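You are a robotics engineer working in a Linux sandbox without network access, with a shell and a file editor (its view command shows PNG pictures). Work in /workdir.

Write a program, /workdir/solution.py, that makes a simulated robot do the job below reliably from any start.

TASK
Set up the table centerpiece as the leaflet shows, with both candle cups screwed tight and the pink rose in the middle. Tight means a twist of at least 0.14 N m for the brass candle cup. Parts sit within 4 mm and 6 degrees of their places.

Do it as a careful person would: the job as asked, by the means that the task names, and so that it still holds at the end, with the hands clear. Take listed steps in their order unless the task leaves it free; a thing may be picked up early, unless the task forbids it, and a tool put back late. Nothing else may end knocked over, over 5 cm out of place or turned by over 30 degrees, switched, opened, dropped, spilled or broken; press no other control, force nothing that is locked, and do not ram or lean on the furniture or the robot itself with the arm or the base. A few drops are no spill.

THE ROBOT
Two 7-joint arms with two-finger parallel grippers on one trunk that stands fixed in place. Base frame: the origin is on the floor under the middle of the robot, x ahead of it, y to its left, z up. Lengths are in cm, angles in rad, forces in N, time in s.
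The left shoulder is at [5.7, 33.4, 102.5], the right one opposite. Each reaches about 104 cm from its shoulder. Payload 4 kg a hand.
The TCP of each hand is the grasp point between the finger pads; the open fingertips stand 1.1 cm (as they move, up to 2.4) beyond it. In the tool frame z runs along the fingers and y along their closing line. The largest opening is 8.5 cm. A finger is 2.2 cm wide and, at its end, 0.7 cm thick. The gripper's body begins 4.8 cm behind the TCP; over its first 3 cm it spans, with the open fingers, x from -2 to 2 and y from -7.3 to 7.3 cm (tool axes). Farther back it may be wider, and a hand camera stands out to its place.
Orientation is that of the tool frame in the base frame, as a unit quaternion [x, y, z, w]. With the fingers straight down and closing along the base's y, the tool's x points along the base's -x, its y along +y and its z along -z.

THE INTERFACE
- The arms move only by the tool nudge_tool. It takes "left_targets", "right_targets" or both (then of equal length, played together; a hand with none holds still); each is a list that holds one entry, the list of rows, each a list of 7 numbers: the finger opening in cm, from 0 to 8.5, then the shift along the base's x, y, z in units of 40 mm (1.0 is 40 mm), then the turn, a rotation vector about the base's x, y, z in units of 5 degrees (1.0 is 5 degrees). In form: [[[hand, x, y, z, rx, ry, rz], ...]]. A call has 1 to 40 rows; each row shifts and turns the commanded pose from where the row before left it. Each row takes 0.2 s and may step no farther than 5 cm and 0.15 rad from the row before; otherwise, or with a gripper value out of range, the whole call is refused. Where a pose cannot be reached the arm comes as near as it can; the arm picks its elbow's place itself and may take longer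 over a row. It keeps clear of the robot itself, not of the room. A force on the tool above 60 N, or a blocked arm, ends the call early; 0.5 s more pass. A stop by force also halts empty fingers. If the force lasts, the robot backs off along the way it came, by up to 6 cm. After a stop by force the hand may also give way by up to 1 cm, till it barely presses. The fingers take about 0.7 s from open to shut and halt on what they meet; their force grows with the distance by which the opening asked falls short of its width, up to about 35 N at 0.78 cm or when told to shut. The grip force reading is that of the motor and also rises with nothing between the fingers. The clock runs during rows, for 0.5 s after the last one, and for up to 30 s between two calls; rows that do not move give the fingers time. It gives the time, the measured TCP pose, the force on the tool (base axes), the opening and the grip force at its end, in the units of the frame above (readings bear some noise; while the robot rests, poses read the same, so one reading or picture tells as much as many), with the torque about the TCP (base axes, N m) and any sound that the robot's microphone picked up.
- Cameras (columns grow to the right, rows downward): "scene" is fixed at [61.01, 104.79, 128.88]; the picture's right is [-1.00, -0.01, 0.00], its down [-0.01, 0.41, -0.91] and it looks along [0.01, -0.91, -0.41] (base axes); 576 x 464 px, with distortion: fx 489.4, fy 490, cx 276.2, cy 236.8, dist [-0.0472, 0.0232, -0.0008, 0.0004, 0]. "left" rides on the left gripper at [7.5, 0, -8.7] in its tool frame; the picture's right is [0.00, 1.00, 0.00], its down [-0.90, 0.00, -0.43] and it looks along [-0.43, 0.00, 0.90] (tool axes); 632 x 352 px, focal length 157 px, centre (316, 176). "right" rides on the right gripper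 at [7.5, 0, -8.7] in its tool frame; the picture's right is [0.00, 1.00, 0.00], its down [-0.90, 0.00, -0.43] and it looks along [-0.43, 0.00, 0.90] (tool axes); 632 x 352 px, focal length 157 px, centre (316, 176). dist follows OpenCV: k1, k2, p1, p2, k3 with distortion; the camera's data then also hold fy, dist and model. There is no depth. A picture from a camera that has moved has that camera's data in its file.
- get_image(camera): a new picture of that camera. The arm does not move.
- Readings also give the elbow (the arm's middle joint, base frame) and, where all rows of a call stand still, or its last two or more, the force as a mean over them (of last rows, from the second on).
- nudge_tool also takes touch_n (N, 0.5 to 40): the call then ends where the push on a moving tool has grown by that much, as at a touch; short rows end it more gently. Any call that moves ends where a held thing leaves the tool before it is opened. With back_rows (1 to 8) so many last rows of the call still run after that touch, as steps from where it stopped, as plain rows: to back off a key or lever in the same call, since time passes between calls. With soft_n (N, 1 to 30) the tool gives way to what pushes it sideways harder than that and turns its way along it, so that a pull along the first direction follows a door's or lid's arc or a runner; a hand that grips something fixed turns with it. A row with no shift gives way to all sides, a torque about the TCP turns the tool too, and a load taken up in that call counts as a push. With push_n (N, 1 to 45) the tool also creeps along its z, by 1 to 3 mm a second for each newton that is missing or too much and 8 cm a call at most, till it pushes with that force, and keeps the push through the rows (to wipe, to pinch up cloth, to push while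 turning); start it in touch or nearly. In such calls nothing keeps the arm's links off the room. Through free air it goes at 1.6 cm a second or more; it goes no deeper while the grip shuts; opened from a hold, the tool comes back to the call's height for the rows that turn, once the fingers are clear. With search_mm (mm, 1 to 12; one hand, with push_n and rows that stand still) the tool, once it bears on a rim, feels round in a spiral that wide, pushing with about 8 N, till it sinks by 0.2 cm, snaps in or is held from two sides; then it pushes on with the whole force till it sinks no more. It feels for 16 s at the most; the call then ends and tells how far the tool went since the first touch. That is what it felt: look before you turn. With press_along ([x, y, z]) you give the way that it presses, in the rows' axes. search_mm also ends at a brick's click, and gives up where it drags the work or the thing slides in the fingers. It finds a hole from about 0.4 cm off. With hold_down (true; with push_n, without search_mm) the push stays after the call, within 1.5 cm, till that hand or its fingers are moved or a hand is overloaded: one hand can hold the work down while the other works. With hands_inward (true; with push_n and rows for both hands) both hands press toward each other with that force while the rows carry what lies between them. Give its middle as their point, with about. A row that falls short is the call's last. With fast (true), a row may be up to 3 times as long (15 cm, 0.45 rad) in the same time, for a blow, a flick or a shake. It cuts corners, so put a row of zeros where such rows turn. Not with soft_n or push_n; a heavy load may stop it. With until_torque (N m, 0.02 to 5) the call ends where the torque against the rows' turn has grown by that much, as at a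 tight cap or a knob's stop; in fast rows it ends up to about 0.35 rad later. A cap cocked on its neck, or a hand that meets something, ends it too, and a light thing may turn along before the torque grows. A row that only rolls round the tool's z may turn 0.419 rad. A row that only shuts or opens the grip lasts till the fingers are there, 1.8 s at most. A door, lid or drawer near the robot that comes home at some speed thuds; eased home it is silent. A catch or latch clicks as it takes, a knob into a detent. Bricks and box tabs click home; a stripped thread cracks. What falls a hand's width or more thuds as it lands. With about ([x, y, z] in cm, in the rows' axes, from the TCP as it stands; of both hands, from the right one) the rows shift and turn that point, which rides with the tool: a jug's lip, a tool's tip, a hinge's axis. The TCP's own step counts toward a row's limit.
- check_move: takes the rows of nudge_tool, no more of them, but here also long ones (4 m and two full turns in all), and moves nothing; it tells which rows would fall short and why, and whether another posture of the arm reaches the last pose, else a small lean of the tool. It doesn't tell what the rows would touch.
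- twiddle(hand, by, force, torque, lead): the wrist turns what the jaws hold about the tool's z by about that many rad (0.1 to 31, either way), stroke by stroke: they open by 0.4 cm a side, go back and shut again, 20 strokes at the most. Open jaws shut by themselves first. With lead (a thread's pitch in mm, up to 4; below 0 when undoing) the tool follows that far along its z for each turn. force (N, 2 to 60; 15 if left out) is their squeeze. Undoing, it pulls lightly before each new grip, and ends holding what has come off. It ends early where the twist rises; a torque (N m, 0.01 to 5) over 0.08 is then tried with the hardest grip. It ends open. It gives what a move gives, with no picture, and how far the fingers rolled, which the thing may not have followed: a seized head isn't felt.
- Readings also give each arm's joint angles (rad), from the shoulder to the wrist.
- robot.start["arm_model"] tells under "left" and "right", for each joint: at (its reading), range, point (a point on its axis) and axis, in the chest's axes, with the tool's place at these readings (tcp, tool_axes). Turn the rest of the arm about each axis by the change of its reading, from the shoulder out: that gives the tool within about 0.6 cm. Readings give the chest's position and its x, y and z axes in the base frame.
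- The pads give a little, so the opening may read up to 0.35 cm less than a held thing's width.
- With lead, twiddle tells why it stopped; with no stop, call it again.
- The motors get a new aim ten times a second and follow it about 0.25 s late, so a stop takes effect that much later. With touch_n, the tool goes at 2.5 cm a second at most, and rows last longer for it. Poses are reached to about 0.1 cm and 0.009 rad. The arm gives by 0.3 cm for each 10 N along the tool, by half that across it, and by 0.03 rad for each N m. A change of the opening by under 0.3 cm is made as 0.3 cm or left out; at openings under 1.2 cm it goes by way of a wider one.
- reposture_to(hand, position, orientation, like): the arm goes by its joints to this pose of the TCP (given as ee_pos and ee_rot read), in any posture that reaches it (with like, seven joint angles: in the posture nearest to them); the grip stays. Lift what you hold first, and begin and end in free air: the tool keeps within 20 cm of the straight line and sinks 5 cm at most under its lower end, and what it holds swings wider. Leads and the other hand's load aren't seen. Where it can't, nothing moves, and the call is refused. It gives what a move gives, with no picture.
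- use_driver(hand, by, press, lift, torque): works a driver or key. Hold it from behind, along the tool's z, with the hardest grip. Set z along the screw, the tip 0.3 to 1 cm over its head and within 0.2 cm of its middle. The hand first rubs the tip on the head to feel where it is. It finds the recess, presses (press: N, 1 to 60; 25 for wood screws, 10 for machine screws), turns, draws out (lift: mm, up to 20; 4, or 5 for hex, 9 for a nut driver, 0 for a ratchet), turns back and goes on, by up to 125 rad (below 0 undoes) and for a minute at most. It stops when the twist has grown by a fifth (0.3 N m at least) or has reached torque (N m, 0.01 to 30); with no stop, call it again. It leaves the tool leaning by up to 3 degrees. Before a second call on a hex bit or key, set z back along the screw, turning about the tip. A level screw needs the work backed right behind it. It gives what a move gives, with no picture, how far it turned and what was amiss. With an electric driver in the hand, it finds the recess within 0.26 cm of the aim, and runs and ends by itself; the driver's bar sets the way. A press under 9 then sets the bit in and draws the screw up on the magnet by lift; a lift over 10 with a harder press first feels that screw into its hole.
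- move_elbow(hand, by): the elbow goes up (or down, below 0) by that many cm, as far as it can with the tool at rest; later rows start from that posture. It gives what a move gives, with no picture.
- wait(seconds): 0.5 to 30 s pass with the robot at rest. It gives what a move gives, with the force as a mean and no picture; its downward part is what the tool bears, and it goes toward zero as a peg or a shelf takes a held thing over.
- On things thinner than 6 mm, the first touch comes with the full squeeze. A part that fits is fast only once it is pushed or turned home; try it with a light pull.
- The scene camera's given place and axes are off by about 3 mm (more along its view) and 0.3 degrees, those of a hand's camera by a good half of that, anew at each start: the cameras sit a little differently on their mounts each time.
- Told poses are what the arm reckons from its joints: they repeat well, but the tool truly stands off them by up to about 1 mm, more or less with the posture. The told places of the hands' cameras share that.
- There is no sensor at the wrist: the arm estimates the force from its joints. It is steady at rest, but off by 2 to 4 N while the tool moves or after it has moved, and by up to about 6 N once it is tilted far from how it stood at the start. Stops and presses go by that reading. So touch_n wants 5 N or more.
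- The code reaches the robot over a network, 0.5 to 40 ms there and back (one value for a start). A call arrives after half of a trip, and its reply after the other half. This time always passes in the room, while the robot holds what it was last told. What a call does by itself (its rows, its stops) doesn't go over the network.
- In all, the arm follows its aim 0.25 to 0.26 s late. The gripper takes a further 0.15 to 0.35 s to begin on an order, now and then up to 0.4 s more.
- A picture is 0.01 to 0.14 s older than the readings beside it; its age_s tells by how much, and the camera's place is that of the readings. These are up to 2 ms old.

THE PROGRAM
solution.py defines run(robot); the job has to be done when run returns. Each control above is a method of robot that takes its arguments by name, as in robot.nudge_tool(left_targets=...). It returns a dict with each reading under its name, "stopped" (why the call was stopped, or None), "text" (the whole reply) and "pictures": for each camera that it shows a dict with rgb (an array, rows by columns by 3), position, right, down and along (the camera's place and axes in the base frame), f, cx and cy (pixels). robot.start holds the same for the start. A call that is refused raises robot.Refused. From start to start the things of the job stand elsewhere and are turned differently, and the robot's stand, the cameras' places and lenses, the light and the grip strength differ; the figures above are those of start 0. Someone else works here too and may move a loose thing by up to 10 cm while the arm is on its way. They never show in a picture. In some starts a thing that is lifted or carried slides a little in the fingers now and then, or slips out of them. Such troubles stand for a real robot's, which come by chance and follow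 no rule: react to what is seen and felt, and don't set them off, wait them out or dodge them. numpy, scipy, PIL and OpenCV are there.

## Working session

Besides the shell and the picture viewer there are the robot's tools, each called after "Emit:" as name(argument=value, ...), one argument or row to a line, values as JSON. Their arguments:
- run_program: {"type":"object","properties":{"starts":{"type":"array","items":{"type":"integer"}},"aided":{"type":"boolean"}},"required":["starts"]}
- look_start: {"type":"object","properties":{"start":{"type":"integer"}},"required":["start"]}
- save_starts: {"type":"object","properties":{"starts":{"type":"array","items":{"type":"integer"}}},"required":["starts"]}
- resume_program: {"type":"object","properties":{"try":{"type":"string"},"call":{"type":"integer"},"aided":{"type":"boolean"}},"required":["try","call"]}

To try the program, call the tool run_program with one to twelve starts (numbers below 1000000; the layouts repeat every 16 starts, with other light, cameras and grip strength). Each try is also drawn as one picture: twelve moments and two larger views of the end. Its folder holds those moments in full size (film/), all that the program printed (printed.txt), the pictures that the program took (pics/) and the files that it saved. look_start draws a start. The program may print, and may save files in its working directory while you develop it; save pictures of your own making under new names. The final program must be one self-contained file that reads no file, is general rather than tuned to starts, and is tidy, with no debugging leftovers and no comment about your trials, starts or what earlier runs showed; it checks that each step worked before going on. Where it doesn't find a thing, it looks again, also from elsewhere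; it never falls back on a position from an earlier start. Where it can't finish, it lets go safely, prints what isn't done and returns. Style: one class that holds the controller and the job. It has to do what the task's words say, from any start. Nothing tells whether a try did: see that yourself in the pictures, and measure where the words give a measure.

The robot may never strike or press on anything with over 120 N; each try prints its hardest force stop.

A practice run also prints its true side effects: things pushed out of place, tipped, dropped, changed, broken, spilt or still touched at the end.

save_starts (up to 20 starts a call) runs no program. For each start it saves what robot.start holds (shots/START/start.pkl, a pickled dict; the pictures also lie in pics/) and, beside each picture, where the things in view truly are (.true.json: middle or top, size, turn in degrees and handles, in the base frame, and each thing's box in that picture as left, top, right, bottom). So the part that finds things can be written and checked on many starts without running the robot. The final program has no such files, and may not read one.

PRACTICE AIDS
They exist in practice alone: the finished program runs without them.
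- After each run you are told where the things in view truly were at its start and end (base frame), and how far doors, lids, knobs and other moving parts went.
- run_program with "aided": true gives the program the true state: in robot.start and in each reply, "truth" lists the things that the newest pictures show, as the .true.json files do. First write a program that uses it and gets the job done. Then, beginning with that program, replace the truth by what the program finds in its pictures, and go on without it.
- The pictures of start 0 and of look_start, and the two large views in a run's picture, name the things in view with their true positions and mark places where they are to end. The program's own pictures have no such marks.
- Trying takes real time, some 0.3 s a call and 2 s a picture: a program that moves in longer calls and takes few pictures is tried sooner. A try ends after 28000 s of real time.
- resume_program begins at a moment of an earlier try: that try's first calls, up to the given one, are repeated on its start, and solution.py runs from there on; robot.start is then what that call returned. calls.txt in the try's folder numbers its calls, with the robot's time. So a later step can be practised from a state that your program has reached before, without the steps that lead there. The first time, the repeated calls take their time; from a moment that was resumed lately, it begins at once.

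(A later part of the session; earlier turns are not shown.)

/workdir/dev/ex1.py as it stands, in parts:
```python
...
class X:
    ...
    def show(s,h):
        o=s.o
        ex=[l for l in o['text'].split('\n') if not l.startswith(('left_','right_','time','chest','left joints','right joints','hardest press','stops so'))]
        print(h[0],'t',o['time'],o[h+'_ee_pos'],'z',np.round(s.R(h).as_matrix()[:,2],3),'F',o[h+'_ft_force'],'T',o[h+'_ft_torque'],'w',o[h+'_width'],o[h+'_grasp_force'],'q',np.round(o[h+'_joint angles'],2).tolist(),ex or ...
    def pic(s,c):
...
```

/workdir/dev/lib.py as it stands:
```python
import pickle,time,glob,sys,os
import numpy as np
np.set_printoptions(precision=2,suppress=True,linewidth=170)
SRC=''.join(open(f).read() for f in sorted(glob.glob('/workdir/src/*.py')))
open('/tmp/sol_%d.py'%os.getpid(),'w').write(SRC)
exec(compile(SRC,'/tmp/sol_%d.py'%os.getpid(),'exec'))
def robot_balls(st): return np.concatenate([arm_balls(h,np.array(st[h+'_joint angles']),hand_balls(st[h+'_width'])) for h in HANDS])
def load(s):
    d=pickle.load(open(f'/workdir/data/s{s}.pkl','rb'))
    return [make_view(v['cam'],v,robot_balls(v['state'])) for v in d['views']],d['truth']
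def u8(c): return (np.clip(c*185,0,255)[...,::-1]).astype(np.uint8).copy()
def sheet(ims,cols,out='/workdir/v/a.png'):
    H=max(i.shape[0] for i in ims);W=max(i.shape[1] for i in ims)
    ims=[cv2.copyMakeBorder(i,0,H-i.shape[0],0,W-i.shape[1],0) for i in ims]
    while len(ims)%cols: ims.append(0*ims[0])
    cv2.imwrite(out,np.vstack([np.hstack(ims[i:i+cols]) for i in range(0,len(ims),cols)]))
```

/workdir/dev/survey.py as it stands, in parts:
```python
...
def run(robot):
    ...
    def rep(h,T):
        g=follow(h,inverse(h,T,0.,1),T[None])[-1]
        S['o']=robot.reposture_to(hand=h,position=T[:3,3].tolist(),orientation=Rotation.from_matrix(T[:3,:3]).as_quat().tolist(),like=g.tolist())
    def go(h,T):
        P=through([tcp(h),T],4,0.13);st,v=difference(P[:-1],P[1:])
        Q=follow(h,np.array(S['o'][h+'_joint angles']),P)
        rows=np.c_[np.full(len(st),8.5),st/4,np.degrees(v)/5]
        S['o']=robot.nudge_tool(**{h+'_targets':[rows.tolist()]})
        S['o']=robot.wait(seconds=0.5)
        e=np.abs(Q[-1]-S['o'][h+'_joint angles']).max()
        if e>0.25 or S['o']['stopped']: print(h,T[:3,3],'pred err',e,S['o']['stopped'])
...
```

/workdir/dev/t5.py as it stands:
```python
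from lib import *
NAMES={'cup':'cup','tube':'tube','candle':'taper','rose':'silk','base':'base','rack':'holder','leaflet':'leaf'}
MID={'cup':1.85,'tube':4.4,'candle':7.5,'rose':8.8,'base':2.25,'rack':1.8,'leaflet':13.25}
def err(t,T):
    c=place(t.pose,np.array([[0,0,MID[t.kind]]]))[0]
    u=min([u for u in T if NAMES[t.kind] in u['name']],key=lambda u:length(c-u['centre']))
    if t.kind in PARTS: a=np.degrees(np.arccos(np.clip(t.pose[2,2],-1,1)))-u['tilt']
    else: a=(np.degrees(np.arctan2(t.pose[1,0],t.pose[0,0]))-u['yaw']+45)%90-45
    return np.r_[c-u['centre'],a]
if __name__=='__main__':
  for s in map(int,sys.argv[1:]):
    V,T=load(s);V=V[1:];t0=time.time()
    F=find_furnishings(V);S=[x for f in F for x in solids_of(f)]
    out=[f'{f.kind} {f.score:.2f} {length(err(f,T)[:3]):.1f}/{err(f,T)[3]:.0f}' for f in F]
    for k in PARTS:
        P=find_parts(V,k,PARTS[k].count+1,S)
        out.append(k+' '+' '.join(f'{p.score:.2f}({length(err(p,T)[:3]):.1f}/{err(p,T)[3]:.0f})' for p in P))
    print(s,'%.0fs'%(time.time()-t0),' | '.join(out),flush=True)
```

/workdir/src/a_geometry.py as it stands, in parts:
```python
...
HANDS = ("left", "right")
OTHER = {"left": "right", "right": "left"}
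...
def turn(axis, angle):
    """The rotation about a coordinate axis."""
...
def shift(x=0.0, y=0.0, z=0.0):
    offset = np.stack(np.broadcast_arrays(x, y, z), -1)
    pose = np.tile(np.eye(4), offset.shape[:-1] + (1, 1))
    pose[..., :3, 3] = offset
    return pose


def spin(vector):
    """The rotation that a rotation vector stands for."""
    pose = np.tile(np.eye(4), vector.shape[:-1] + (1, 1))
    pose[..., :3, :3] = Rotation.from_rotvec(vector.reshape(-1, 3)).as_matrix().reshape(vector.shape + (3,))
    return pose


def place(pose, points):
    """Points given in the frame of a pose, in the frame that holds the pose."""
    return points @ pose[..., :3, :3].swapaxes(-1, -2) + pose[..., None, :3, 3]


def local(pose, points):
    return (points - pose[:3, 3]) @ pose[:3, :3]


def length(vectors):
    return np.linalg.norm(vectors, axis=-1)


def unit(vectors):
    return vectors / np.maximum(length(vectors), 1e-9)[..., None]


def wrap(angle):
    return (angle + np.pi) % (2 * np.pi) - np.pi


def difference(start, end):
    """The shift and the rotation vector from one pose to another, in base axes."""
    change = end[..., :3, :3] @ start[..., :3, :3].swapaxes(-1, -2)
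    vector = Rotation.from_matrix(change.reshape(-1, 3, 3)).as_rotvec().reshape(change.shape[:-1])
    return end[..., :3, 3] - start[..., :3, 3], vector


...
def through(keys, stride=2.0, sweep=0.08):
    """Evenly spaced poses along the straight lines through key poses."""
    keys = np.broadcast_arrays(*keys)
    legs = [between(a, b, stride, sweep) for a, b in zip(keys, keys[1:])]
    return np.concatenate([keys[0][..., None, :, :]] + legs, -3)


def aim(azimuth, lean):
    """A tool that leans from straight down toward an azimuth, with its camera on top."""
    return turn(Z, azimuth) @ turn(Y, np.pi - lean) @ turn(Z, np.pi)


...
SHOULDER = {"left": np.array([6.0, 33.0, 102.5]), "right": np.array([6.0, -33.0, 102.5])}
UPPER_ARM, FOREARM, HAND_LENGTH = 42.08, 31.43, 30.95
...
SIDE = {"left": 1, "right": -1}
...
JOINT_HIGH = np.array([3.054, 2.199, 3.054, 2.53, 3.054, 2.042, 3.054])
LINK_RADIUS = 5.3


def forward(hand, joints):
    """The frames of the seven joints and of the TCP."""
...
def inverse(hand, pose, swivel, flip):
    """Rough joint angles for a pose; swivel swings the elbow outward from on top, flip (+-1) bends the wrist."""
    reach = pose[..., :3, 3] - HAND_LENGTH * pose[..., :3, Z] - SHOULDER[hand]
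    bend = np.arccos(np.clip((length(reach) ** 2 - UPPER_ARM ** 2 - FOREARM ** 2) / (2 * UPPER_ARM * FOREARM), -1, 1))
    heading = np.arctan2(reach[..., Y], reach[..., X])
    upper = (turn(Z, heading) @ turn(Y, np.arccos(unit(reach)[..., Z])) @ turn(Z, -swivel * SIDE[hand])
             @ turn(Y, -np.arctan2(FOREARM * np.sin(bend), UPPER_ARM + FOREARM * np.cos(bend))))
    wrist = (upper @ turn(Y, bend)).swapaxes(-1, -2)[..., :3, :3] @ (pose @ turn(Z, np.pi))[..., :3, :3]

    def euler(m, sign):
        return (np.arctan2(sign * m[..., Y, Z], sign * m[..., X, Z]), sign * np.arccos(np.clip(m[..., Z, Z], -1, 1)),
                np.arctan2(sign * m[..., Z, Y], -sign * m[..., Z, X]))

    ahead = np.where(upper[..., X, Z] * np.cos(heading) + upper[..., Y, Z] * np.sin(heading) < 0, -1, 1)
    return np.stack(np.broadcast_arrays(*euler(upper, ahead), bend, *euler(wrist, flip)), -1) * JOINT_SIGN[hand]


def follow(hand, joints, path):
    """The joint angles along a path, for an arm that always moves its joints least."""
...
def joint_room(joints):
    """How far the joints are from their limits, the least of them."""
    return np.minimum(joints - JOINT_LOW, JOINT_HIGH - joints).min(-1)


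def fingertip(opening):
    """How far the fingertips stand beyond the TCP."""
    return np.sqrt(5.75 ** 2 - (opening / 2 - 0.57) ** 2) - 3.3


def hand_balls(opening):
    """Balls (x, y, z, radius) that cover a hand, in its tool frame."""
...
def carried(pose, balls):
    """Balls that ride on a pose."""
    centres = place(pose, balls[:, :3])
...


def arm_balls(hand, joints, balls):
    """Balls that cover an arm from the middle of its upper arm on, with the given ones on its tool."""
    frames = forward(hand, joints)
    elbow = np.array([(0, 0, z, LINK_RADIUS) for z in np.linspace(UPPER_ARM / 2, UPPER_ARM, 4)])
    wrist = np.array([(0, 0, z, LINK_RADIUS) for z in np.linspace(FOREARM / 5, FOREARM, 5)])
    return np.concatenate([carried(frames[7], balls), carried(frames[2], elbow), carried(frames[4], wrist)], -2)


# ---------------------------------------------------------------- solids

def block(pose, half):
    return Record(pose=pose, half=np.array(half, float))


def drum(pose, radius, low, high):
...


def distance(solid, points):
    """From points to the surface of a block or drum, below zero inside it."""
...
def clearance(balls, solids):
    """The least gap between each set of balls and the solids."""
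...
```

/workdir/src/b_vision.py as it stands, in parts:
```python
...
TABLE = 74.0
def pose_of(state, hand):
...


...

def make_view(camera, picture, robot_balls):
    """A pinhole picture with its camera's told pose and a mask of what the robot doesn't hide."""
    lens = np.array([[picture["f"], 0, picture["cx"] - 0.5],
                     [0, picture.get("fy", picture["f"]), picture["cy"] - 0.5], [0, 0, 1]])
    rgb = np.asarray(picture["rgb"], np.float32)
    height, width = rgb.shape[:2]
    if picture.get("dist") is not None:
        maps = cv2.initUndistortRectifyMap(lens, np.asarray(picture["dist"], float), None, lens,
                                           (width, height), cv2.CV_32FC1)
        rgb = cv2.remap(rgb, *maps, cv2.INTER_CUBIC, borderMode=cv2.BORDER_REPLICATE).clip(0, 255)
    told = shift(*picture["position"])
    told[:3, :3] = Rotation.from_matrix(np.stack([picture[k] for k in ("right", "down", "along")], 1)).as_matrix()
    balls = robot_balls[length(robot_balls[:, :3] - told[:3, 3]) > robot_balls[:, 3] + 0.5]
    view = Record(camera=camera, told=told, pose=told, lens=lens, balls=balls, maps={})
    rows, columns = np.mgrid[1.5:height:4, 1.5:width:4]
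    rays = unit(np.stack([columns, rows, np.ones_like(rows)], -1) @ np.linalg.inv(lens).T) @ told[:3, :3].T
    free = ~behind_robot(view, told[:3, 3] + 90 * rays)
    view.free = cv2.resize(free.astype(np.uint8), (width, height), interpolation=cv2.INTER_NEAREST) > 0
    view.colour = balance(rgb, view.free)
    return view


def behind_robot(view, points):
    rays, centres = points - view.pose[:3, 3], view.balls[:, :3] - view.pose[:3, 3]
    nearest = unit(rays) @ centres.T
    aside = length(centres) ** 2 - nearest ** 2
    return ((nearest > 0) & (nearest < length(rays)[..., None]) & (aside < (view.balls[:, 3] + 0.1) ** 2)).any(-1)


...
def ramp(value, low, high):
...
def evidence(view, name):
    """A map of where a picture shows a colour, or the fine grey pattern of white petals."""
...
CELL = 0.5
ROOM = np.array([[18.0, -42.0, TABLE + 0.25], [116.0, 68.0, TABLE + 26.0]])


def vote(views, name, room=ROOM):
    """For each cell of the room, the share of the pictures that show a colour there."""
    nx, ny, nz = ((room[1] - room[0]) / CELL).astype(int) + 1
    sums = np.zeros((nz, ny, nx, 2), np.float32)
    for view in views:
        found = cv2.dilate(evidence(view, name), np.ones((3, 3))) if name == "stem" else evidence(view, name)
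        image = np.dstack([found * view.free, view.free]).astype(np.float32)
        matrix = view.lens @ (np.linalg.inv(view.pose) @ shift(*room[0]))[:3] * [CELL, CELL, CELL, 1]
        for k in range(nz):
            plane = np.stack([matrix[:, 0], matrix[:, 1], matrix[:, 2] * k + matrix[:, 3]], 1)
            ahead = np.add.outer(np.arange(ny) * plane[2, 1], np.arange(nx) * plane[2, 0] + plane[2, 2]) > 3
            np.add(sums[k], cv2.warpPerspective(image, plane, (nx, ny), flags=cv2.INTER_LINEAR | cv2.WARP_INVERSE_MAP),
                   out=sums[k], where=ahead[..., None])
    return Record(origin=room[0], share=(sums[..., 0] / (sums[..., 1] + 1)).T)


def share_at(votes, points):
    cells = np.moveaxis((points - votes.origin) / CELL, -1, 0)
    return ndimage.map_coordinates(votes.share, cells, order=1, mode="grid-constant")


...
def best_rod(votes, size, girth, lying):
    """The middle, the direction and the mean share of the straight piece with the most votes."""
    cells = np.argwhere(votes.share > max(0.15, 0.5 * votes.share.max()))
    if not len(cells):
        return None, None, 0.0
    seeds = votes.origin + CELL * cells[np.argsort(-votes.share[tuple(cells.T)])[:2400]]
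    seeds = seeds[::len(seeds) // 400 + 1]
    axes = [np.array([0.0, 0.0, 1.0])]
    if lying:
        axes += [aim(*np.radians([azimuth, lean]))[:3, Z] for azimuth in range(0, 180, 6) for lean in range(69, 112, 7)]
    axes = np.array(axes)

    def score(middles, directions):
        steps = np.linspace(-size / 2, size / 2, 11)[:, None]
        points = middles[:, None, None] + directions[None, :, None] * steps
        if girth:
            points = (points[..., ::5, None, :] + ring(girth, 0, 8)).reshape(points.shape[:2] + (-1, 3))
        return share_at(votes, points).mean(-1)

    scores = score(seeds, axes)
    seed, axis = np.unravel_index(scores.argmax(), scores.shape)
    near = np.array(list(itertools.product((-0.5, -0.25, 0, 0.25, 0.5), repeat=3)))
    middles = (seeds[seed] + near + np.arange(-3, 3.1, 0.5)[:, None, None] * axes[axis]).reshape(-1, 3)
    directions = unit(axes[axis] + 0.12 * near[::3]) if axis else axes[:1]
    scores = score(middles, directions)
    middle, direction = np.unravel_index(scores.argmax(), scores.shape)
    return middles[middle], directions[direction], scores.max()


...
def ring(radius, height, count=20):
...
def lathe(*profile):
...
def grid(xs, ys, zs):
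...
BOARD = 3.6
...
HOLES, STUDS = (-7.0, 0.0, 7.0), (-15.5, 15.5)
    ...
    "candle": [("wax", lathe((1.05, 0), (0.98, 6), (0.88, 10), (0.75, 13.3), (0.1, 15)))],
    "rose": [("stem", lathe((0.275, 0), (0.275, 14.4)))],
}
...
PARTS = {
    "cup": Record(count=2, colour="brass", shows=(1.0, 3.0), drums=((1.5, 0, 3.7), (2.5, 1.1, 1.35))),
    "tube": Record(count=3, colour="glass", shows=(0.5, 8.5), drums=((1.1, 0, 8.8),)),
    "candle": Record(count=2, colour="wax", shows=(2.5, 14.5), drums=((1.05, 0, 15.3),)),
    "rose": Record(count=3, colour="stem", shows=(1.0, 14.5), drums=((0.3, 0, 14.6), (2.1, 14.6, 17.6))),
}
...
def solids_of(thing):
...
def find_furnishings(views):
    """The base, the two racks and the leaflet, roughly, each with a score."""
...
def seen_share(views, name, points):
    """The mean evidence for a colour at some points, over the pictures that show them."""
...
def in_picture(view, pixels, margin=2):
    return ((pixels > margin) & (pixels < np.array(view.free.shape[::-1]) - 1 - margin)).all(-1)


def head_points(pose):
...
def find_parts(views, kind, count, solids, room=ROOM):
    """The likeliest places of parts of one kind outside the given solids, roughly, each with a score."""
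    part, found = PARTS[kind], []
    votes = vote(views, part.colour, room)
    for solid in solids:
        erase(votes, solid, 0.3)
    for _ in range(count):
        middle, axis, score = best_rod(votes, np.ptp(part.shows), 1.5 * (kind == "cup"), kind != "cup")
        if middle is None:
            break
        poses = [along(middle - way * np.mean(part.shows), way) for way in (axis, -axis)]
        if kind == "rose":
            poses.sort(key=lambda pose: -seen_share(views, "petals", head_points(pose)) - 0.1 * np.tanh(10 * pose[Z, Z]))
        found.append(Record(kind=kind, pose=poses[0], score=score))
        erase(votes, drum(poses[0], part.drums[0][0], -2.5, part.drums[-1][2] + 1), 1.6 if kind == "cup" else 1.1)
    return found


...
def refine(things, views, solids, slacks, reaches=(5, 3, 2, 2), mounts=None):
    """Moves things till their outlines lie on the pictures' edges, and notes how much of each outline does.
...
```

```bash
cd /workdir && python - <<'EOF'
s=open('src/b_vision.py').read()
s=s.replace("""-2.5, part.drums[-1][2] + 1), 1.6 if kind == "cup" else 1.1)""","""-2.5, part.drums[-1][2] + 1), 2.1)""")
open('src/b_vision.py','w').write(s)
EOF
cat > dev/t6.py <<'EOF'
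from t5 import *
MOUNTS={'left':np.array([.2]*3+[.003]*3),'right':np.array([.2]*3+[.003]*3),'scene':np.array([.3,.3,.6]+[.006]*3)}
def owned(th): return [(t,s) for t in th for s in solids_of(t)]
def slack(t):
    if t.kind not in PARTS: return t.pose,np.array([2,2,.02,1e-4,1e-4,.1])
    mid=t.pose@shift(z=np.mean(PARTS[t.kind].shows))
    if abs(t.pose[2,2])>.99: return mid,np.array([1,1,.05,*[.02 if t.kind=='rose' else .004]*2,1e-4])
    return mid,np.array([1,1,1,.1,.1,1e-4])
def settle(t,F):
    if t.pose[2,2]>.99:
        inrack=any(f.kind=='rack' and distance(solids_of(f)[0],np.r_[t.pose[:2,3],TABLE+2])<0 for f in F)
        t.pose[2,3]=TABLE+inrack*{'rose':.6}.get(t.kind,1.2)
    if t.pose[2,2]<-.99: t.pose[2,3]=TABLE+17.6
if __name__=='__main__':
  E=[]
  for s in map(int,sys.argv[1:]):
    V,T=load(s);V=V[1:];t0=time.time()
    F=find_furnishings(V);S=[x for f in F for x in solids_of(f)];B=F[:3]
    refine(B,V,owned(F),[slack(b) for b in B],(6,4,3,2,2),MOUNTS)
    out=[];A=[]
    for k in PARTS:
        P=find_parts(V,k,PARTS[k].count+1+(k=='rose'),S)
        for p in P:
            settle(p,F);refine([p],V,owned(F),[slack(p)],(4,3,2,2))
            ex='' if k!='rose' else ',h%.2f,p%.2f'%(seen_share(V,'petals',head_points(p.pose)),seen_share(V,'pink',head_points(p.pose)))
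            out.append(f'{k[0:2]} {p.score:.2f},{p.support:.2f}{ex}({length(err(p,T)[:3]):.1f})')
        A+=P[:PARTS[k].count]
    C=refine(B+A,V,owned(F+A),[slack(b) for b in B+A],(3,2,2),MOUNTS)
    print(s,'%.0fs'%(time.time()-t0),' '.join(out),flush=True)
    E+=[(s,t.kind,err(t,T),t.support) for t in B+A]
    pickle.dump((F,A,C),open(f'/workdir/data/fit{s}.pkl','wb'))
  pickle.dump(E,open(f'/tmp/E{sys.argv[1]}.pkl','wb'))
EOF
cat > dev/t6s.py <<'EOF'
from lib import *
E=pickle.load(open('/tmp/E0.pkl','rb'))+pickle.load(open('/tmp/E8.pkl','rb'))
for k in('base','rack',*PARTS):
    e=np.array([x[2] for x in E if x[1]==k]);print(k,'mean',e.mean(0),'sd',e.std(0),'max',abs(e).max(0),'sup',np.percentile([x[3] for x in E if x[1]==k],[0,50,100]))
for s in range(16): print(s,[x[2] for x in E if x[0]==s][0],np.mean([x[2] for x in E if x[0]==s and x[1] in('cup','tube','candle')],0),[C[:3,3] for C in pickle.load(open(f'/workdir/data/fit{s}.pkl','rb'))[2].values()])
EOF
cd dev && (OMP_NUM_THREADS=1 python t6.py 0 1 2 3 4 5 6 7 > /tmp/o1 & OMP_NUM_THREADS=1 python t6.py 8 9 10 11 12 13 14 15 > /tmp/o2; wait; cat /tmp/o1 /tmp/o2 | sed 's/ro /\n   ro /' | awk 'NR%2==0 || NR<8'); python t6s.py | sed 's/array//g'
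```

```text
0 9s cu 0.79,0.90(0.1) cu 0.77,0.88(0.1) cu 0.30,0.87(0.1) tu 0.83,0.70(0.1) tu 0.73,0.68(0.0) tu 0.71,0.60(0.3) tu 0.27,0.22(1.7) ca 0.85,0.95(0.1) ca 0.83,0.98(0.1) ca 0.26,0.13(3.3) 
   ro 0.85,0.90,h0.94,p0.94(0.1) ro 0.84,0.83,h0.62,p0.00(0.2) ro 0.67,0.90,h0.80,p0.00(0.1) ro 0.49,0.65,h0.48,p0.00(47.2) ro 0.49,0.78,h0.93,p0.00(39.5)
1 9s cu 0.79,0.85(0.1) cu 0.75,0.84(0.1) cu 0.33,0.25(1.1) tu 0.85,0.75(0.0) tu 0.83,0.76(0.1) tu 0.81,0.78(0.1) tu 0.34,0.10(34.8) ca 0.83,0.94(0.0) ca 0.82,0.96(0.1) ca 0.27,0.36(1.6) 
   ro 0.91,0.91,h0.82,p0.82(0.1) ro 0.92,0.97,h0.35,p0.00(0.2) ro 0.70,0.83,h0.77,p0.00(0.1) ro 0.52,0.83,h0.88,p0.87(0.3) ro 0.46,0.00,h0.43,p0.00(13.9)
2 9s cu 0.78,0.92(0.1) cu 0.76,0.87(0.1) cu 0.33,0.14(1.5) tu 0.77,0.79(0.1) tu 0.74,0.69(0.1) tu 0.69,0.68(0.1) tu 0.36,0.29(1.2) ca 0.84,0.98(0.1) ca 0.82,0.95(0.1) ca 0.28,0.18(6.8) 
   ro 0.79,0.79,h0.61,p0.00(0.1) ro 0.79,0.84,h0.70,p0.00(0.3) ro 0.68,0.85,h0.86,p0.86(0.3) ro 0.45,0.33,h0.55,p0.00(50.4) ro 0.42,0.41,h0.71,p0.00(48.9)
3 8s cu 0.81,0.90(0.1) cu 0.79,0.85(0.2) cu 0.33,0.76(0.2) tu 0.73,0.70(0.1) tu 0.73,0.65(0.1) tu 0.65,0.61(0.1) tu 0.37,0.33(1.9) ca 0.85,0.96(0.1) ca 0.84,0.98(0.1) ca 0.24,0.12(8.3) 
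   ro 0.90,0.93,h0.68,p0.00(0.2) ro 0.86,0.94,h0.55,p0.00(0.2) ro 0.49,0.86,h0.91,p0.00(45.3) ro 0.49,0.72,h0.62,p0.00(43.0) ro 0.48,0.71,h0.83,p0.00(43.7)
   ro 0.89,0.96,h0.79,p0.79(0.0) ro 0.83,0.92,h0.60,p0.00(0.2) ro 0.71,0.93,h0.81,p0.00(0.1) ro 0.48,0.13,h0.30,p0.00(48.5) ro 0.50,0.40,h0.68,p0.00(48.3)
   ro 0.75,0.86,h0.87,p0.87(0.1) ro 0.78,0.88,h0.42,p0.00(0.2) ro 0.61,0.82,h0.85,p0.00(0.1) ro 0.48,0.00,h0.18,p0.00(46.0) ro 0.49,0.42,h0.82,p0.00(33.7)
   ro 0.90,0.91,h0.84,p0.76(1.0) ro 0.88,0.93,h0.56,p0.00(0.0) ro 0.89,0.96,h0.69,p0.00(0.2) ro 0.44,0.50,h0.52,p0.00(39.9) ro 0.39,0.00,h0.42,p0.00(14.8)
   ro 0.80,0.90,h0.48,p0.00(0.3) ro 0.71,0.90,h0.93,p0.93(0.2) ro 0.53,0.61,h0.83,p0.00(0.2) ro 0.35,0.72,h0.74,p0.00(60.9) ro 0.38,0.73,h0.45,p0.00(60.7)
   ro 0.81,0.86,h0.87,p0.86(0.2) ro 0.65,0.84,h0.81,p0.00(0.1) ro 0.64,0.86,h0.78,p0.00(0.1) ro 0.49,0.78,h0.13,p0.00(35.8) ro 0.46,1.00,h0.00,p0.00(43.7)
   ro 0.82,0.87,h0.84,p0.84(0.1) ro 0.86,0.82,h0.64,p0.00(0.1) ro 0.67,0.92,h0.77,p0.00(0.0) ro 0.55,1.00,h0.52,p0.00(47.4) ro 0.50,1.00,h0.53,p0.00(50.5)
   ro 0.91,0.80,h0.51,p0.00(0.1) ro 0.78,0.87,h0.83,p0.82(0.3) ro 0.65,0.80,h0.65,p0.00(0.5) ro 0.45,1.00,h0.47,p0.00(51.9) ro 0.36,0.06,h0.47,p0.00(48.5)
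   ro 0.88,0.95,h0.92,p0.90(0.2) ro 0.81,0.92,h0.62,p0.00(0.0) ro 0.66,0.91,h0.76,p0.00(0.1) ro 0.42,0.00,h0.40,p0.00(10.8) ro 0.37,0.92,h0.94,p0.91(0.4)
   ro 0.70,0.88,h0.78,p0.00(0.1) ro 0.68,0.90,h0.86,p0.00(0.1) ro 0.64,0.86,h0.76,p0.76(0.2) ro 0.48,1.00,h0.79,p0.00(63.1) ro 0.43,0.14,h0.56,p0.00(29.4)
   ro 0.75,0.82,h0.70,p0.00(0.8) ro 0.71,0.83,h0.97,p0.97(0.1) ro 0.61,0.90,h0.79,p0.00(0.1) ro 0.50,0.84,h0.90,p0.00(61.3) ro 0.51,0.68,h0.61,p0.00(60.1)
   ro 0.90,0.96,h0.31,p0.00(0.1) ro 0.74,0.88,h0.96,p0.96(0.6) ro 0.70,0.84,h0.76,p0.00(0.2) ro 0.45,0.33,h0.57,p0.00(43.8) ro 0.45,0.72,h0.52,p0.00(50.0)
   ro 0.67,0.90,h0.78,p0.00(0.1) ro 0.62,0.59,h0.52,p0.00(1.8) ro 0.63,0.86,h0.97,p0.94(0.1) ro 0.55,0.45,h0.85,p0.00(46.8) ro 0.53,0.52,h0.77,p0.00(52.9)
base mean [ 0.02 -0.03  0.04  0.1 ] sd [0.05 0.08 0.01 0.24] max [0.12 0.17 0.05 0.48] sup [0.8  0.9  0.95]
rack mean [ 0.03 -0.01 -0.   -0.03] sd [0.07 0.07 0.01 0.26] max [0.17 0.22 0.02 0.53] sup [0.77 0.88 0.97]
cup mean [ 0.01 -0.    0.13  0.03] sd [0.07 0.07 0.02 0.01] max [0.17 0.14 0.18 0.07] sup [0.75 0.84 0.91]
tube mean [0.02 0.01 0.   0.07] sd [0.08 0.08 0.03 0.03] max [0.3  0.19 0.07 0.17] sup [0.45 0.67 0.79]
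candle mean [ 0.01 -0.02  0.04  0.07] sd [0.06 0.08 0.01 0.03] max [0.14 0.21 0.08 0.17] sup [0.84 0.96 0.97]
rose mean [ 0.83 -0.3   0.42 -0.13] sd [5.55 1.91 2.73 0.45] max [38.83 13.25 19.14  2.54] sup [0.6  0.86 0.97]
0 [ 0.01  0.03  0.03 -0.11] [0.01 0.07 0.05 0.07] [([ 0.2 ,  0.01, -0.11]), ([0.05, 0.04, 0.34]), ([ 0.04, -0.  , -0.43])]
1 [-0.03 -0.01  0.04 -0.2 ] [-0.07 -0.02  0.04  0.09] [([0.16, 0.03, 0.05]), ([-0.03, -0.03, -0.05]), ([ 0.16,  0.06, -0.  ])]
2 [-0.03 -0.1   0.03  0.47] [-0.01 -0.08  0.06  0.07] [([-0.12, -0.06,  0.34]), ([ 0.08,  0.07, -0.12]), ([-0.23,  0.04,  0.17])]
3 [-0.01 -0.01  0.04  0.29] [-0.03  0.04  0.04  0.07] [([-0.01, -0.12,  0.05]), ([ 0.02, -0.04,  0.29]), ([-0.06, -0.15,  0.13])]
4 [0.04 0.01 0.03 0.13] [-0.01  0.11  0.05  0.06] [([-0.09,  0.09, -0.12]), ([ 0.05, -0.08, -0.01]), ([-0.04,  0.05,  0.28])]
5 [ 0.05 -0.03  0.04  0.46] [ 0.03 -0.01  0.05  0.05] [([ 0.1 , -0.03, -0.03]), ([-0.07, -0.14,  0.06]), ([-0.08, -0.02, -0.59])]
6 [0.06 0.17 0.03 0.48] [0.03 0.14 0.07 0.05] [([ 0.13, -0.05,  0.03]), ([-0.07,  0.06, -0.1 ]), ([-0.09,  0.08, -0.33])]
7 [-0.04 -0.09  0.03 -0.23] [ 0.01 -0.04  0.05  0.07] [([ 0.  , -0.05, -0.23]), ([-0.01, -0.07,  0.07]), ([ 0.18,  0.14, -0.11])]
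8 [-0.06 -0.15  0.04  0.43] [-0.07 -0.06  0.04  0.06] [([-0.04, -0.04,  0.12]), ([-0.03, -0.05,  0.16]), ([-0.01, -0.1 , -0.51])]
9 [0.03 0.07 0.04 0.04] [0.   0.07 0.05 0.05] [([ 0.16, -0.  , -0.37]), ([0.15, 0.02, 0.11]), ([0.06, 0.11, 0.4 ])]
10 [ 0.08 -0.07  0.04 -0.01] [ 0.09 -0.03  0.05  0.06] [([ 0.07, -0.06, -0.11]), ([ 0.07,  0.02, -0.04]), ([-0.07,  0.  , -0.18])]
11 [ 0.03 -0.05  0.05 -0.05] [ 0.03 -0.04  0.06  0.06] [([ 0.12,  0.02, -0.03]), ([ 0.07, -0.04, -0.05]), ([-0.31, -0.1 ,  0.18])]
12 [0.1  0.03 0.04 0.07] [0.07 0.01 0.04 0.07] [([ 0.02, -0.07,  0.06]), ([ 0.08, -0.05,  0.13]), ([ 0.22, -0.11, -0.12])]
13 [ 0.06 -0.14  0.04 -0.24] [ 0.09 -0.11  0.05  0.06] [([-0.05, -0.15, -0.12]), ([ 0.02, -0.04,  0.27]), ([ 0.02, -0.09, -0.07])]
14 [ 0.12 -0.1   0.03 -0.  ] [ 0.13 -0.06  0.05  0.05] [([-0.03, -0.15, -0.02]), ([-0.  ,  0.04, -0.2 ]), ([ 0.09,  0.02, -0.04])]
15 [-0.02 -0.07  0.03  0.08] [-0.05 -0.03  0.04  0.05] [([ 0.  , -0.02, -0.18]), ([-0.17, -0.06, -0.07]), ([-0.11,  0.06, -0.41])]
```

```bash
cd /workdir && python - <<'EOF'
s=open('src/b_vision.py').read()
a=s.index('def vote(');b=s.index('def share_at')
s=s[:a]+'''def sight_depth(view, blocks):
    """How far each pixel sees before the robot or one of some blocks is in the way."""
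    rays = pixel_rays(view)
    depth = np.full(rays.shape[:2], 500.0)
    for solid in blocks:
        ways, start = rays @ solid.pose[:3, :3] + 1e-9, local(solid.pose, view.pose[:3, 3])
        ends = np.stack([(-solid.half - start) / ways, (solid.half - start) / ways])
        enter, leave = ends.min(0).max(-1), ends.max(0).min(-1)
        depth = np.where((0 < enter) & (enter < leave), np.minimum(depth, enter), depth)
    return cv2.resize(depth, view.free.shape[::-1], interpolation=cv2.INTER_NEAREST) * view.free


def vote(views, name, room=ROOM, blocks=()):
    """For each cell of the room, the share of the pictures that see it and show a colour there."""
    nx, ny, nz = ((room[1] - room[0]) / CELL).astype(int) + 1
    total, count = np.zeros((2, nz, ny, nx), np.float32)
    for view in views:
        found = cv2.dilate(evidence(view, name), np.ones((3, 3))) if name == "stem" else evidence(view, name)
        image = np.dstack([found, sight_depth(view, blocks)]).astype(np.float32)
        matrix = view.lens @ (np.linalg.inv(view.pose) @ shift(*room[0]))[:3] * [CELL, CELL, CELL, 1]
        depths = np.add.outer(np.arange(ny) * matrix[2, 1], np.arange(nx) * matrix[2, 0]).astype(np.float32)
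        for k in range(nz):
            plane = np.stack([matrix[:, 0], matrix[:, 1], matrix[:, 2] * k + matrix[:, 3]], 1)
            layer = cv2.warpPerspective(image, plane, (nx, ny), flags=cv2.INTER_NEAREST | cv2.WARP_INVERSE_MAP)
            depth = depths + np.float32(plane[2, 2])
            seen = (depth > 3) & (depth < layer[..., 1])
            total[k] += layer[..., 0] * seen
            count[k] += seen
    return Record(origin=room[0], share=(total / (count + 1.5)).T)


'''+s[b:]
s=s.replace("TABLE + 26.0","TABLE + 20.0")
s=s.replace('''    rows, columns = np.mgrid[1.5:height:4, 1.5:width:4]
    rays = unit(np.stack([columns, rows, np.ones_like(rows)], -1) @ np.linalg.inv(lens).T) @ told[:3, :3].T
    free = ~behind_robot(view, told[:3, 3] + 90 * rays)
''','''    free = ~behind_robot(view, told[:3, 3] + 90 * unit(pixel_rays(view)))
''')
s=s.replace("lens=lens, balls=balls, maps={})","lens=lens, size=(width, height), balls=balls, maps={})")
s=s.replace("(width, height), interpolation=cv2.INTER_NEAREST) > 0","view.size, interpolation=cv2.INTER_NEAREST) > 0")
s=s.replace("view.free.shape[::-1]","view.size")
s=s.replace('''def behind_robot''','''def pixel_rays(view):
    """The rays of unit depth through every fourth pixel, in base axes."""
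    rows, columns = np.mgrid[1.5:view.size[1]:4, 1.5:view.size[0]:4]
    return np.stack([columns, rows, np.ones_like(rows)], -1) @ np.linalg.inv(view.lens).T @ view.pose[:3, :3].T


def behind_robot''')
s=s.replace("votes = vote(views, part.colour, room)","votes = vote(views, part.colour, room, [solid for solid in solids if len(solid.half) == 3])")
s=s.replace('''    scores = score(seeds, axes)
''','''    scores = score(seeds, axes)
    scores[seeds[:, Z] > TABLE + 6, 1:] = 0
''')
s=s.replace("[:2400]]\n    seeds = seeds[::len(seeds) // 400 + 1]","[:3000]]\n    seeds = seeds[::len(seeds) // 600 + 1]")
s=s.replace("0.5 * votes.share.max()","0.4 * votes.share.max()")
open('src/b_vision.py','w').write(s)
s=open('dev/t6.py').read()
s=s.replace("""out.append(f'{k[0:2]} {p.score:.2f},{p.support:.2f}{ex}({length(err(p,T)[:3]):.1f})')""","""e=length(err(p,T)[:3])
            if k=='rose' or p is P[-1] or p is P[-2]: out.append(f'{k[0:2]} {p.score:.2f},{p.support:.2f},{p.matched:.0f}{ex}({e:.1f})'+(str(p.pose[:3,3].round()) if e>5 and p.score>.35 else ''))""")
open('dev/t6.py','w').write(s)
EOF
cd dev && (OMP_NUM_THREADS=1 python t6.py 0 1 2 3 4 5 6 7 > /tmp/o1 & OMP_NUM_THREADS=1 python t6.py 8 9 10 11 12 13 14 15 > /tmp/o2; wait; cat /tmp/o1 /tmp/o2 | sed 's/^\([0-9]* [0-9]*s\).*ca [^r]*ro/\1 ro/' ); python t6s.py | head -6
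```

```text
0 7s ro 0.83,0.87,695,h0.78,p0.76(0.6) ro 0.81,0.83,563,h0.61,p0.00(0.1) ro 0.65,0.90,545,h0.80,p0.00(0.1) ro 0.26,0.32,191,h0.74,p0.00(31.4) ro 0.25,0.58,349,h0.79,p0.00(0.3)
1 7s ro 0.89,0.91,739,h0.82,p0.82(0.1) ro 0.89,0.97,745,h0.35,p0.00(0.2) ro 0.68,0.83,491,h0.77,p0.00(0.1) ro 0.48,0.79,653,h0.88,p0.85(0.5) ro 0.44,0.36,297,h0.31,p0.23(3.3)
2 7s ro 0.77,0.79,616,h0.61,p0.00(0.1) ro 0.75,0.84,534,h0.70,p0.00(0.3) ro 0.71,0.85,555,h0.87,p0.87(0.1) ro 0.33,0.45,275,h0.69,p0.00(2.0) ro 0.30,0.23,177,h0.37,p0.00(1.7)
3 7s ro 0.88,0.91,782,h0.64,p0.00(0.7) ro 0.84,0.95,686,h0.55,p0.00(0.1) ro 0.56,0.89,624,h0.73,p0.71(0.2) ro 0.40,0.38,346,h0.58,p0.00(1.9) ro 0.33,0.28,222,h0.50,p0.00(2.1)
4 6s ro 0.87,0.96,722,h0.80,p0.79(0.1) ro 0.80,0.88,485,h0.55,p0.00(0.7) ro 0.69,0.93,519,h0.81,p0.00(0.1) ro 0.29,0.90,509,h0.64,p0.00(0.4) ro 0.30,0.15,88,h0.70,p0.00(52.5)
5 6s ro 0.74,0.88,492,h0.42,p0.00(0.1) ro 0.77,0.87,600,h0.87,p0.87(0.1) ro 0.59,0.82,414,h0.85,p0.00(0.1) ro 0.32,0.84,584,h0.89,p0.89(0.5) ro 0.28,0.25,140,h0.38,p0.00(2.9)
6 7s ro 0.89,0.92,783,h0.84,p0.76(1.0) ro 0.85,0.93,748,h0.56,p0.00(0.0) ro 0.86,0.96,726,h0.69,p0.00(0.2) ro 0.35,0.88,710,h0.54,p0.00(0.1) ro 0.28,0.23,187,h0.73,p0.00(3.8)
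7 6s ro 0.78,0.90,699,h0.48,p0.00(0.3) ro 0.69,0.90,672,h0.93,p0.93(0.2) ro 0.51,0.61,299,h0.83,p0.00(0.2) ro 0.28,0.43,327,h0.90,p0.88(0.6) ro 0.23,0.82,642,h0.46,p0.00(0.2)
8 7s ro 0.79,0.86,803,h0.87,p0.86(0.2) ro 0.61,0.84,397,h0.81,p0.00(0.1) ro 0.61,0.86,454,h0.78,p0.00(0.1) ro 0.33,0.85,803,h0.90,p0.89(0.4) ro 0.28,0.45,240,h0.60,p0.00(0.9)
9 7s ro 0.84,0.82,552,h0.64,p0.00(0.2) ro 0.84,0.88,685,h0.84,p0.84(0.1) ro 0.64,0.92,504,h0.77,p0.00(0.0) ro 0.38,0.83,661,h0.89,p0.86(0.5) ro 0.33,0.29,199,h0.32,p0.02(3.1)
10 7s ro 0.87,0.80,632,h0.50,p0.00(0.1) ro 0.76,0.87,774,h0.83,p0.82(0.3) ro 0.63,0.80,479,h0.65,p0.00(0.5) ro 0.35,0.22,141,h0.19,p0.00(2.3) ro 0.34,0.80,730,h0.87,p0.84(0.6)
11 7s ro 0.85,0.94,725,h0.93,p0.90(0.2) ro 0.78,0.89,403,h0.58,p0.00(0.7) ro 0.64,0.91,469,h0.76,p0.00(0.1) ro 0.39,0.93,721,h0.94,p0.91(0.4) ro 0.33,0.24,180,h0.47,p0.02(22.2)
12 6s ro 0.69,0.87,585,h0.76,p0.76(0.2) ro 0.67,0.88,499,h0.78,p0.00(0.1) ro 0.65,0.90,458,h0.86,p0.00(0.1) ro 0.37,0.88,499,h0.79,p0.00(0.1) ro 0.31,0.31,166,h0.51,p0.00(1.9)
13 6s ro 0.70,0.86,481,h0.68,p0.00(0.2) ro 0.72,0.82,610,h0.97,p0.97(0.1) ro 0.59,0.90,421,h0.79,p0.00(0.1) ro 0.43,0.85,467,h0.68,p0.00(0.1) ro 0.25,0.09,69,h0.20,p0.00(31.6)
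14 6s ro 0.87,0.96,747,h0.31,p0.00(0.1) ro 0.82,0.88,616,h0.96,p0.96(0.6) ro 0.67,0.84,436,h0.76,p0.00(0.2) ro 0.33,0.59,291,h0.74,p0.00(0.5) ro 0.27,0.77,416,h0.77,p0.00(0.3)
15 7s ro 0.65,0.90,456,h0.78,p0.00(0.1) ro 0.61,0.86,564,h0.97,p0.94(0.1) ro 0.61,0.63,381,h0.78,p0.00(0.6) ro 0.38,0.40,268,h0.78,p0.00(0.6) ro 0.34,0.79,395,h0.79,p0.00(0.2)
base mean [ 0.03 -0.03  0.04  0.1 ] sd [0.05 0.08 0.01 0.24] max [0.12 0.17 0.05 0.48] sup [0.81 0.9  0.95]
rack mean [ 0.03 -0.01 -0.   -0.03] sd [0.07 0.08 0.01 0.26] max [0.17 0.22 0.02 0.52] sup [0.77 0.88 0.97]
cup mean [ 0.01 -0.    0.13  0.03] sd [0.07 0.07 0.02 0.01] max [0.17 0.14 0.18 0.07] sup [0.75 0.84 0.91]
tube mean [0.02 0.01 0.   0.07] sd [0.08 0.09 0.03 0.03] max [0.3  0.19 0.07 0.16] sup [0.45 0.68 0.79]
candle mean [ 0.01 -0.02  0.04  0.07] sd [0.06 0.08 0.01 0.03] max [0.14 0.21 0.08 0.17] sup [0.84 0.96 0.97]
rose mean [-0.   -0.07  0.01 -0.08] sd [0.23 0.2  0.05 0.28] max [0.81 0.54 0.13 0.86] sup [0.61 0.87 0.97]
```

```bash
cd /workdir && python - <<'EOF'
s=open('src/a_geometry.py').read()
a=s.index('def arm_balls');b=s.index('# ---------------------------------------------------------------- solids')
s=s[:a]+'''def link_balls(frames):
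    """Balls that cover an arm from the middle of its upper arm to its wrist."""
    upper = np.array([(0, 0, z, LINK_RADIUS) for z in np.linspace(UPPER_ARM / 2, UPPER_ARM, 4)])
    lower = np.array([(0, 0, z, LINK_RADIUS) for z in np.linspace(FOREARM / 5, FOREARM, 5)])
    return np.concatenate([carried(frames[2], upper), carried(frames[4], lower)], -2)


def arm_balls(hand, joints, balls):
    frames = forward(hand, joints)
    return np.concatenate([carried(frames[7], balls), link_balls(frames)], -2)


def wrist_offset(hand, pose):
    return pose[..., :3, 3] - HAND_LENGTH * pose[..., :3, Z] - SHOULDER[hand]


def raised(hand, pose, level):
    """A pose lifted to a level, and drawn toward the shoulder as far as the arm's reach demands."""
    if level < pose[Z, 3] + 0.1:
        return pose
    pose = shift(z=level - pose[Z, 3]) @ pose
    offset = wrist_offset(hand, pose)
    excess = max(length(offset[:2]) - np.sqrt(max(REACH ** 2 - offset[Z] ** 2, 0)) + 0.5, 0)
    return shift(*-excess * unit(offset[:2])) @ pose


'''+s[b:]
s=s.replace("reach = pose[..., :3, 3] - HAND_LENGTH * pose[..., :3, Z] - SHOULDER[hand]\n    bend","reach = wrist_offset(hand, pose)\n    bend")
s=s.replace("LINK_RADIUS = 5.3","LINK_RADIUS = 5.3\nREACH = 72.3")
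s+='''

def arm_solids(hand, joints):
    """Solids that cover a whole arm."""
    frames = forward(hand, joints)
    return [drum(frames[2], LINK_RADIUS, -5, UPPER_ARM + 5), drum(frames[4], LINK_RADIUS, -5, FOREARM + 5),
            drum(frames[7], 4.8, -HAND_LENGTH - 5, -6), block(frames[7] @ shift(1.5, 0, -14), (8.5, 4.5, 7.5)),
            block(frames[7] @ shift(z=-4), (2, 7.3, 6.4))]
'''
open('src/a_geometry.py','w').write(s)
s=open('src/b_vision.py').read()
s=s.replace("def make_view(camera, picture, robot_balls):","def make_view(camera, picture, robot_balls, correction):")
s=s.replace("""    balls = robot_balls[""","""    told = told @ correction
    balls = robot_balls[""")
s=s.replace('''    "rose": [("stem", lathe((0.275, 0), (0.275, 14.4)))],''','''    "rose": [("stem", lathe((0.275, 0), (0.275, 14.4))),
             ("petals", lathe((0.7, 14.6), (1.6, 15.1), (2.0, 15.9), (2.05, 16.7), (1.3, 17.6)))],''')
open('src/b_vision.py','w').write(s)
s=open('dev/lib.py').read()
s=s.replace("robot_balls(v['state']))","robot_balls(v['state']),np.eye(4))")
open('dev/lib.py','w').write(s)
EOF
cat > src/c_job.py <<'EOF'


# ---------------------------------------------------------------- ways to hold and to mount the parts

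# For each kind, in the leaflet's order: its places along the base, the heights over the table of its foot when
# it is home and when it first meets its seat, the opening that clears it, and the openings read while it is held.
STEPS = {
    "cup": Record(places=STUDS, home=BOARD, entry=4.5, opening=4.8, widths=(2.5, 3.4)),
    "tube": Record(places=HOLES, home=1.2, entry=BOARD, opening=4.0, widths=(1.7, 2.5)),
    "candle": Record(places=STUDS, home=5.0, entry=7.3, opening=3.8, widths=(1.1, 2.4)),
    "rose": Record(places=HOLES, home=1.7, entry=10.0, opening=3.0, widths=(0.12, 0.9)),
}
THREAD_DEPTH, THREAD_PITCH = 0.4, 0.135
TIGHT = 0.2


def grasps(kind):
    """Ways to hold a part: the tool's pose in the part's frame, a cost, and the arc of a screwing stroke.

    The pads meet the part's axis at a height, with the fingertips a bite beyond it and the tool at a lean to it.
    """
    if kind == "cup":
        strokes = ((0, 180, 0), (0, 90, 1), (15, 120, 0.5), (15, 60, 1.5), (28, 75, 1.2), (28, 45, 2.2),
                   (40, 50, 2.5), (48, 40, 3.5))
        ways = [(1.6 + 0.9 * np.cos(np.radians(lean)) + 1.1 * np.sin(np.radians(lean)), lean, 0.9, cost, arc)
                for lean, arc, cost in strokes]
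    elif kind == "tube":
        ways = [(6.8, 15, 1.2, 0, 0), (6.8, 30, 1.2, 0.3, 0), (6.8, 45, 1.2, 0.6, 0), (6.8, 62, 1.2, 0.6, 0),
                (7.0, 76, 1.2, 1, 0), (7.0, 76, 0.55, 3, 0), (7.3, 88, 0.75, 2, 0)]
    elif kind == "candle":
        ways = [(11, 28, 1.2, 1, 0), (9.5, 45, 1.2, 0.3, 0), (8.5, 60, 1.2, 0, 0), (8.5, 74, 1.2, 0.2, 0),
                (10.5, 82, 0.9, 1.2, 0), (8, 87, 0.6, 2.5, 0)]
    else:
        ways = [(height, lean, bite, a + b + c, 0)
                for height, a in ((12, 0), (12.8, 0.8), (10.5, 0.8), (8.5, 4), (6.8, 6))
                for lean, b in ((72, 0.6), (84, 0), (94, 0.5), (102, 1.5)) for bite, c in ((0.9, 0), (0.5, 1.5))]
    tip = fingertip(np.mean(STEPS[kind].widths))
    return [Record(tool=shift(z=height) @ aim(0, np.radians(lean)) @ turn(Z, roll) @ shift(z=bite - tip),
                   cost=cost + (0.7 if roll else 0), arc=np.radians(arc))
            for height, lean, bite, cost, arc in ways for roll in ((0, np.pi) if lean else (0,))]


def part_balls(kind):
    """Balls that cover a part, in its own frame."""
    balls = []
    for radius, low, high in PARTS[kind].drums:
        if high - low < radius:
            balls += [(*point, 0.3) for point in ring(radius - 0.3, (low + high) / 2, 20)]
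        else:
            inset = min(radius, (high - low) / 2)
            count = int((high - low - 2 * inset) / max(radius, 0.6)) + 2
            balls += [(0, 0, z, radius) for z in np.linspace(low + inset, high - inset, count)]
    return np.array(balls)


def look_pose(x, y, azimuth, lean, height=31.0):
    return shift(x, y, TABLE + height) @ aim(np.radians(azimuth), np.radians(lean))


REST = {"left": look_pose(42, 50, 5, 15, 33), "right": look_pose(42, -30, 15, 12, 33)}
SURVEY = {"right": ((46, -20, 17, 28), (60, -22, 10, 22), (58, -4, 20, 25), (44, -2, -25, 20), (42, -24, 30, 14)),
          "left": ((50, 38, 0, 28), (43, 20, -45, 18), (58, 26, -45, 28), (68, 8, -20, 22), (80, 22, -15, 28),
                   (88, 38, 0, 35), (78, 48, -20, 35), (64, 48, -45, 32))}
# The robot's own mast and shoulder plate, and the side of the room that the elbows keep out of.
KEEP_OUT = [block(shift(-5, 0, 100), (12, 12, 100)), block(shift(0, 0, 60), (17, 48, 16)),
            block(shift(50, -98, 100), (100, 50, 100))]
MOUNT_SPREADS = {"left": np.repeat([0.2, 0.003], 3), "right": np.repeat([0.2, 0.003], 3),
                 "scene": np.array([0.3, 0.3, 0.6, 0.006, 0.006, 0.006])}
AZIMUTHS = np.radians(np.arange(0, 360, 12))


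class Centerpiece:
    """Finds the parts, plans and drives both arms, and mounts one part after the other.

    A step that goes wrong raises RuntimeError; the table is then looked over again and the work goes on.
    """

    def __init__(self, robot):
        self.robot, self.state = robot, robot.start
        self.opening = {hand: min(self.state[hand + "_width"], 8.5) for hand in HANDS}
        self.corrections = {camera: np.eye(4) for camera in MOUNT_SPREADS}
        self.furnishings, self.loose, self.mounted = [], [], {}
        self.held = None
        self.surveys = 0

    # ------------------------------------------------------------ readings and plain moves

    def tcp(self, hand):
        return pose_of(self.state, hand)

    def joints(self, hand):
        return np.array(self.state[hand + "_joint angles"])

    def holds(self, hand):
        return self.held is not None and self.held.hand == hand

    def call(self, control, **arguments):
        """Runs one of the robot's controls and checks that a held part is still held."""
        self.state = getattr(self.robot, control)(**arguments)
        if self.held:
            hand, part = self.held.hand, self.held.part
            part.pose = self.tcp(hand) @ self.held.hold
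            if self.state[hand + "_width"] < STEPS[part.kind].widths[0]:
                self.held = None
                raise RuntimeError(f"the {part.kind} slipped out of the fingers")

    def move(self, hand, keys, stride=3.0, sweep=0.11, **guards):
        """Goes through key poses in straight lines; tells whether one of the guards ended the move."""
        path = through([self.tcp(hand)] + list(keys), stride, sweep)
        steps, vectors = difference(path[:-1], path[1:])
        rows = np.column_stack([np.full(len(steps), self.opening[hand]), steps / 4, np.degrees(vectors) / 5])
        for batch in np.array_split(rows, (len(rows) + 39) // 40):
            self.call("nudge_tool", **{hand + "_targets": [batch.tolist()]}, **guards)
            if self.state["stopped"]:
                if guards:
                    return True
                raise RuntimeError(f"the {hand} arm was stopped: {self.state['stopped']}")
        if length(self.tcp(hand)[:3, 3] - path[-1, :3, 3]) > 1:
            raise RuntimeError(f"the {hand} arm fell short")
        return False

    def settle(self, hand, pose):
        """Goes to a nearby pose as exactly as the arm can."""
        for _ in range(3):
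            self.move(hand, [pose], stride=1.5, sweep=0.06)
            step, vector = difference(self.tcp(hand), pose)
            if length(step) < 0.05 and length(vector) < 0.005:
                break

    def grip(self, hand, opening):
        self.opening[hand] = float(opening)
        self.call("nudge_tool", **{hand + "_targets": [[[float(opening), 0, 0, 0, 0, 0, 0]] * 2]})

    # ------------------------------------------------------------ what is where

    @property
    def base(self):
        return self.furnishings[0]

    def place_of(self, kind, spot):
        return self.base.pose @ shift(spot, 0, STEPS[kind].home)

    def standing(self):
        """All things but the one in a hand."""
        return self.furnishings + self.loose + list(self.mounted.values())

    def occluders(self):
        return [(thing, solid) for thing in self.standing() for solid in solids_of(thing)]

    def obstacles(self, ignore=()):
        solids = [solid for thing, solid in self.occluders() if not any(thing is other for other in ignore)]
        return KEEP_OUT + (solids or [block(shift(70, 15, TABLE), (40, 60, 22))])

    def tool_balls(self, hand):
        """Balls that cover a hand as it is now, with what it holds."""
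        balls = hand_balls(self.state[hand + "_width"])
        if self.holds(hand):
            balls = np.concatenate([balls, carried(self.held.hold, part_balls(self.held.part.kind))])
        return balls

    # ------------------------------------------------------------ planning

    @staticmethod
    def strain(hand, track, path, solids):
        """How awkward joint tracks are; infinite where one falls short, nears a limit or brushes a solid."""
        frames, links = forward(hand, track), None
        links = link_balls(frames)
        room = joint_room(track).min(-1)
        gap = np.minimum(clearance(links, solids), (links[..., Z] - links[..., 3]).min(-1) - TABLE).min(-1)
        jump = np.abs(np.diff(track, axis=-2)).max((-1, -2))
        sound = ((length(frames[7][..., :3, 3] - path[..., :3, 3]).max(-1) < 0.2) & (gap > 1) & (jump < 0.45)
                 & (room > np.minimum(0.13, joint_room(track[..., 0, :]) - 0.02)))
        cost = (3 * ramp(room, 0.5, 0.13) + ramp(gap, 6, 1) + 2 * ramp(jump, 0.2, 0.45)
                + 0.25 * np.abs(track[..., [2, 4]]).max(-2).sum(-1))
        return np.where(sound, cost, np.inf)

    def routes(self, hand, keys, groups, opening, solids, costs=0.0, margin=0.25, keep=4):
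        """The cheapest route of each group, out of candidates given as stacks of key poses."""
        keys = np.stack(np.broadcast_arrays(*keys))
        balls = hand_balls(opening)
        costs = np.broadcast_to(costs, groups.shape)
        reach = length(wrist_offset(hand, keys))
        chosen = np.flatnonzero((reach.max(0) < REACH) & (reach.min(0) > 28) & np.isfinite(costs))
        for key in keys:
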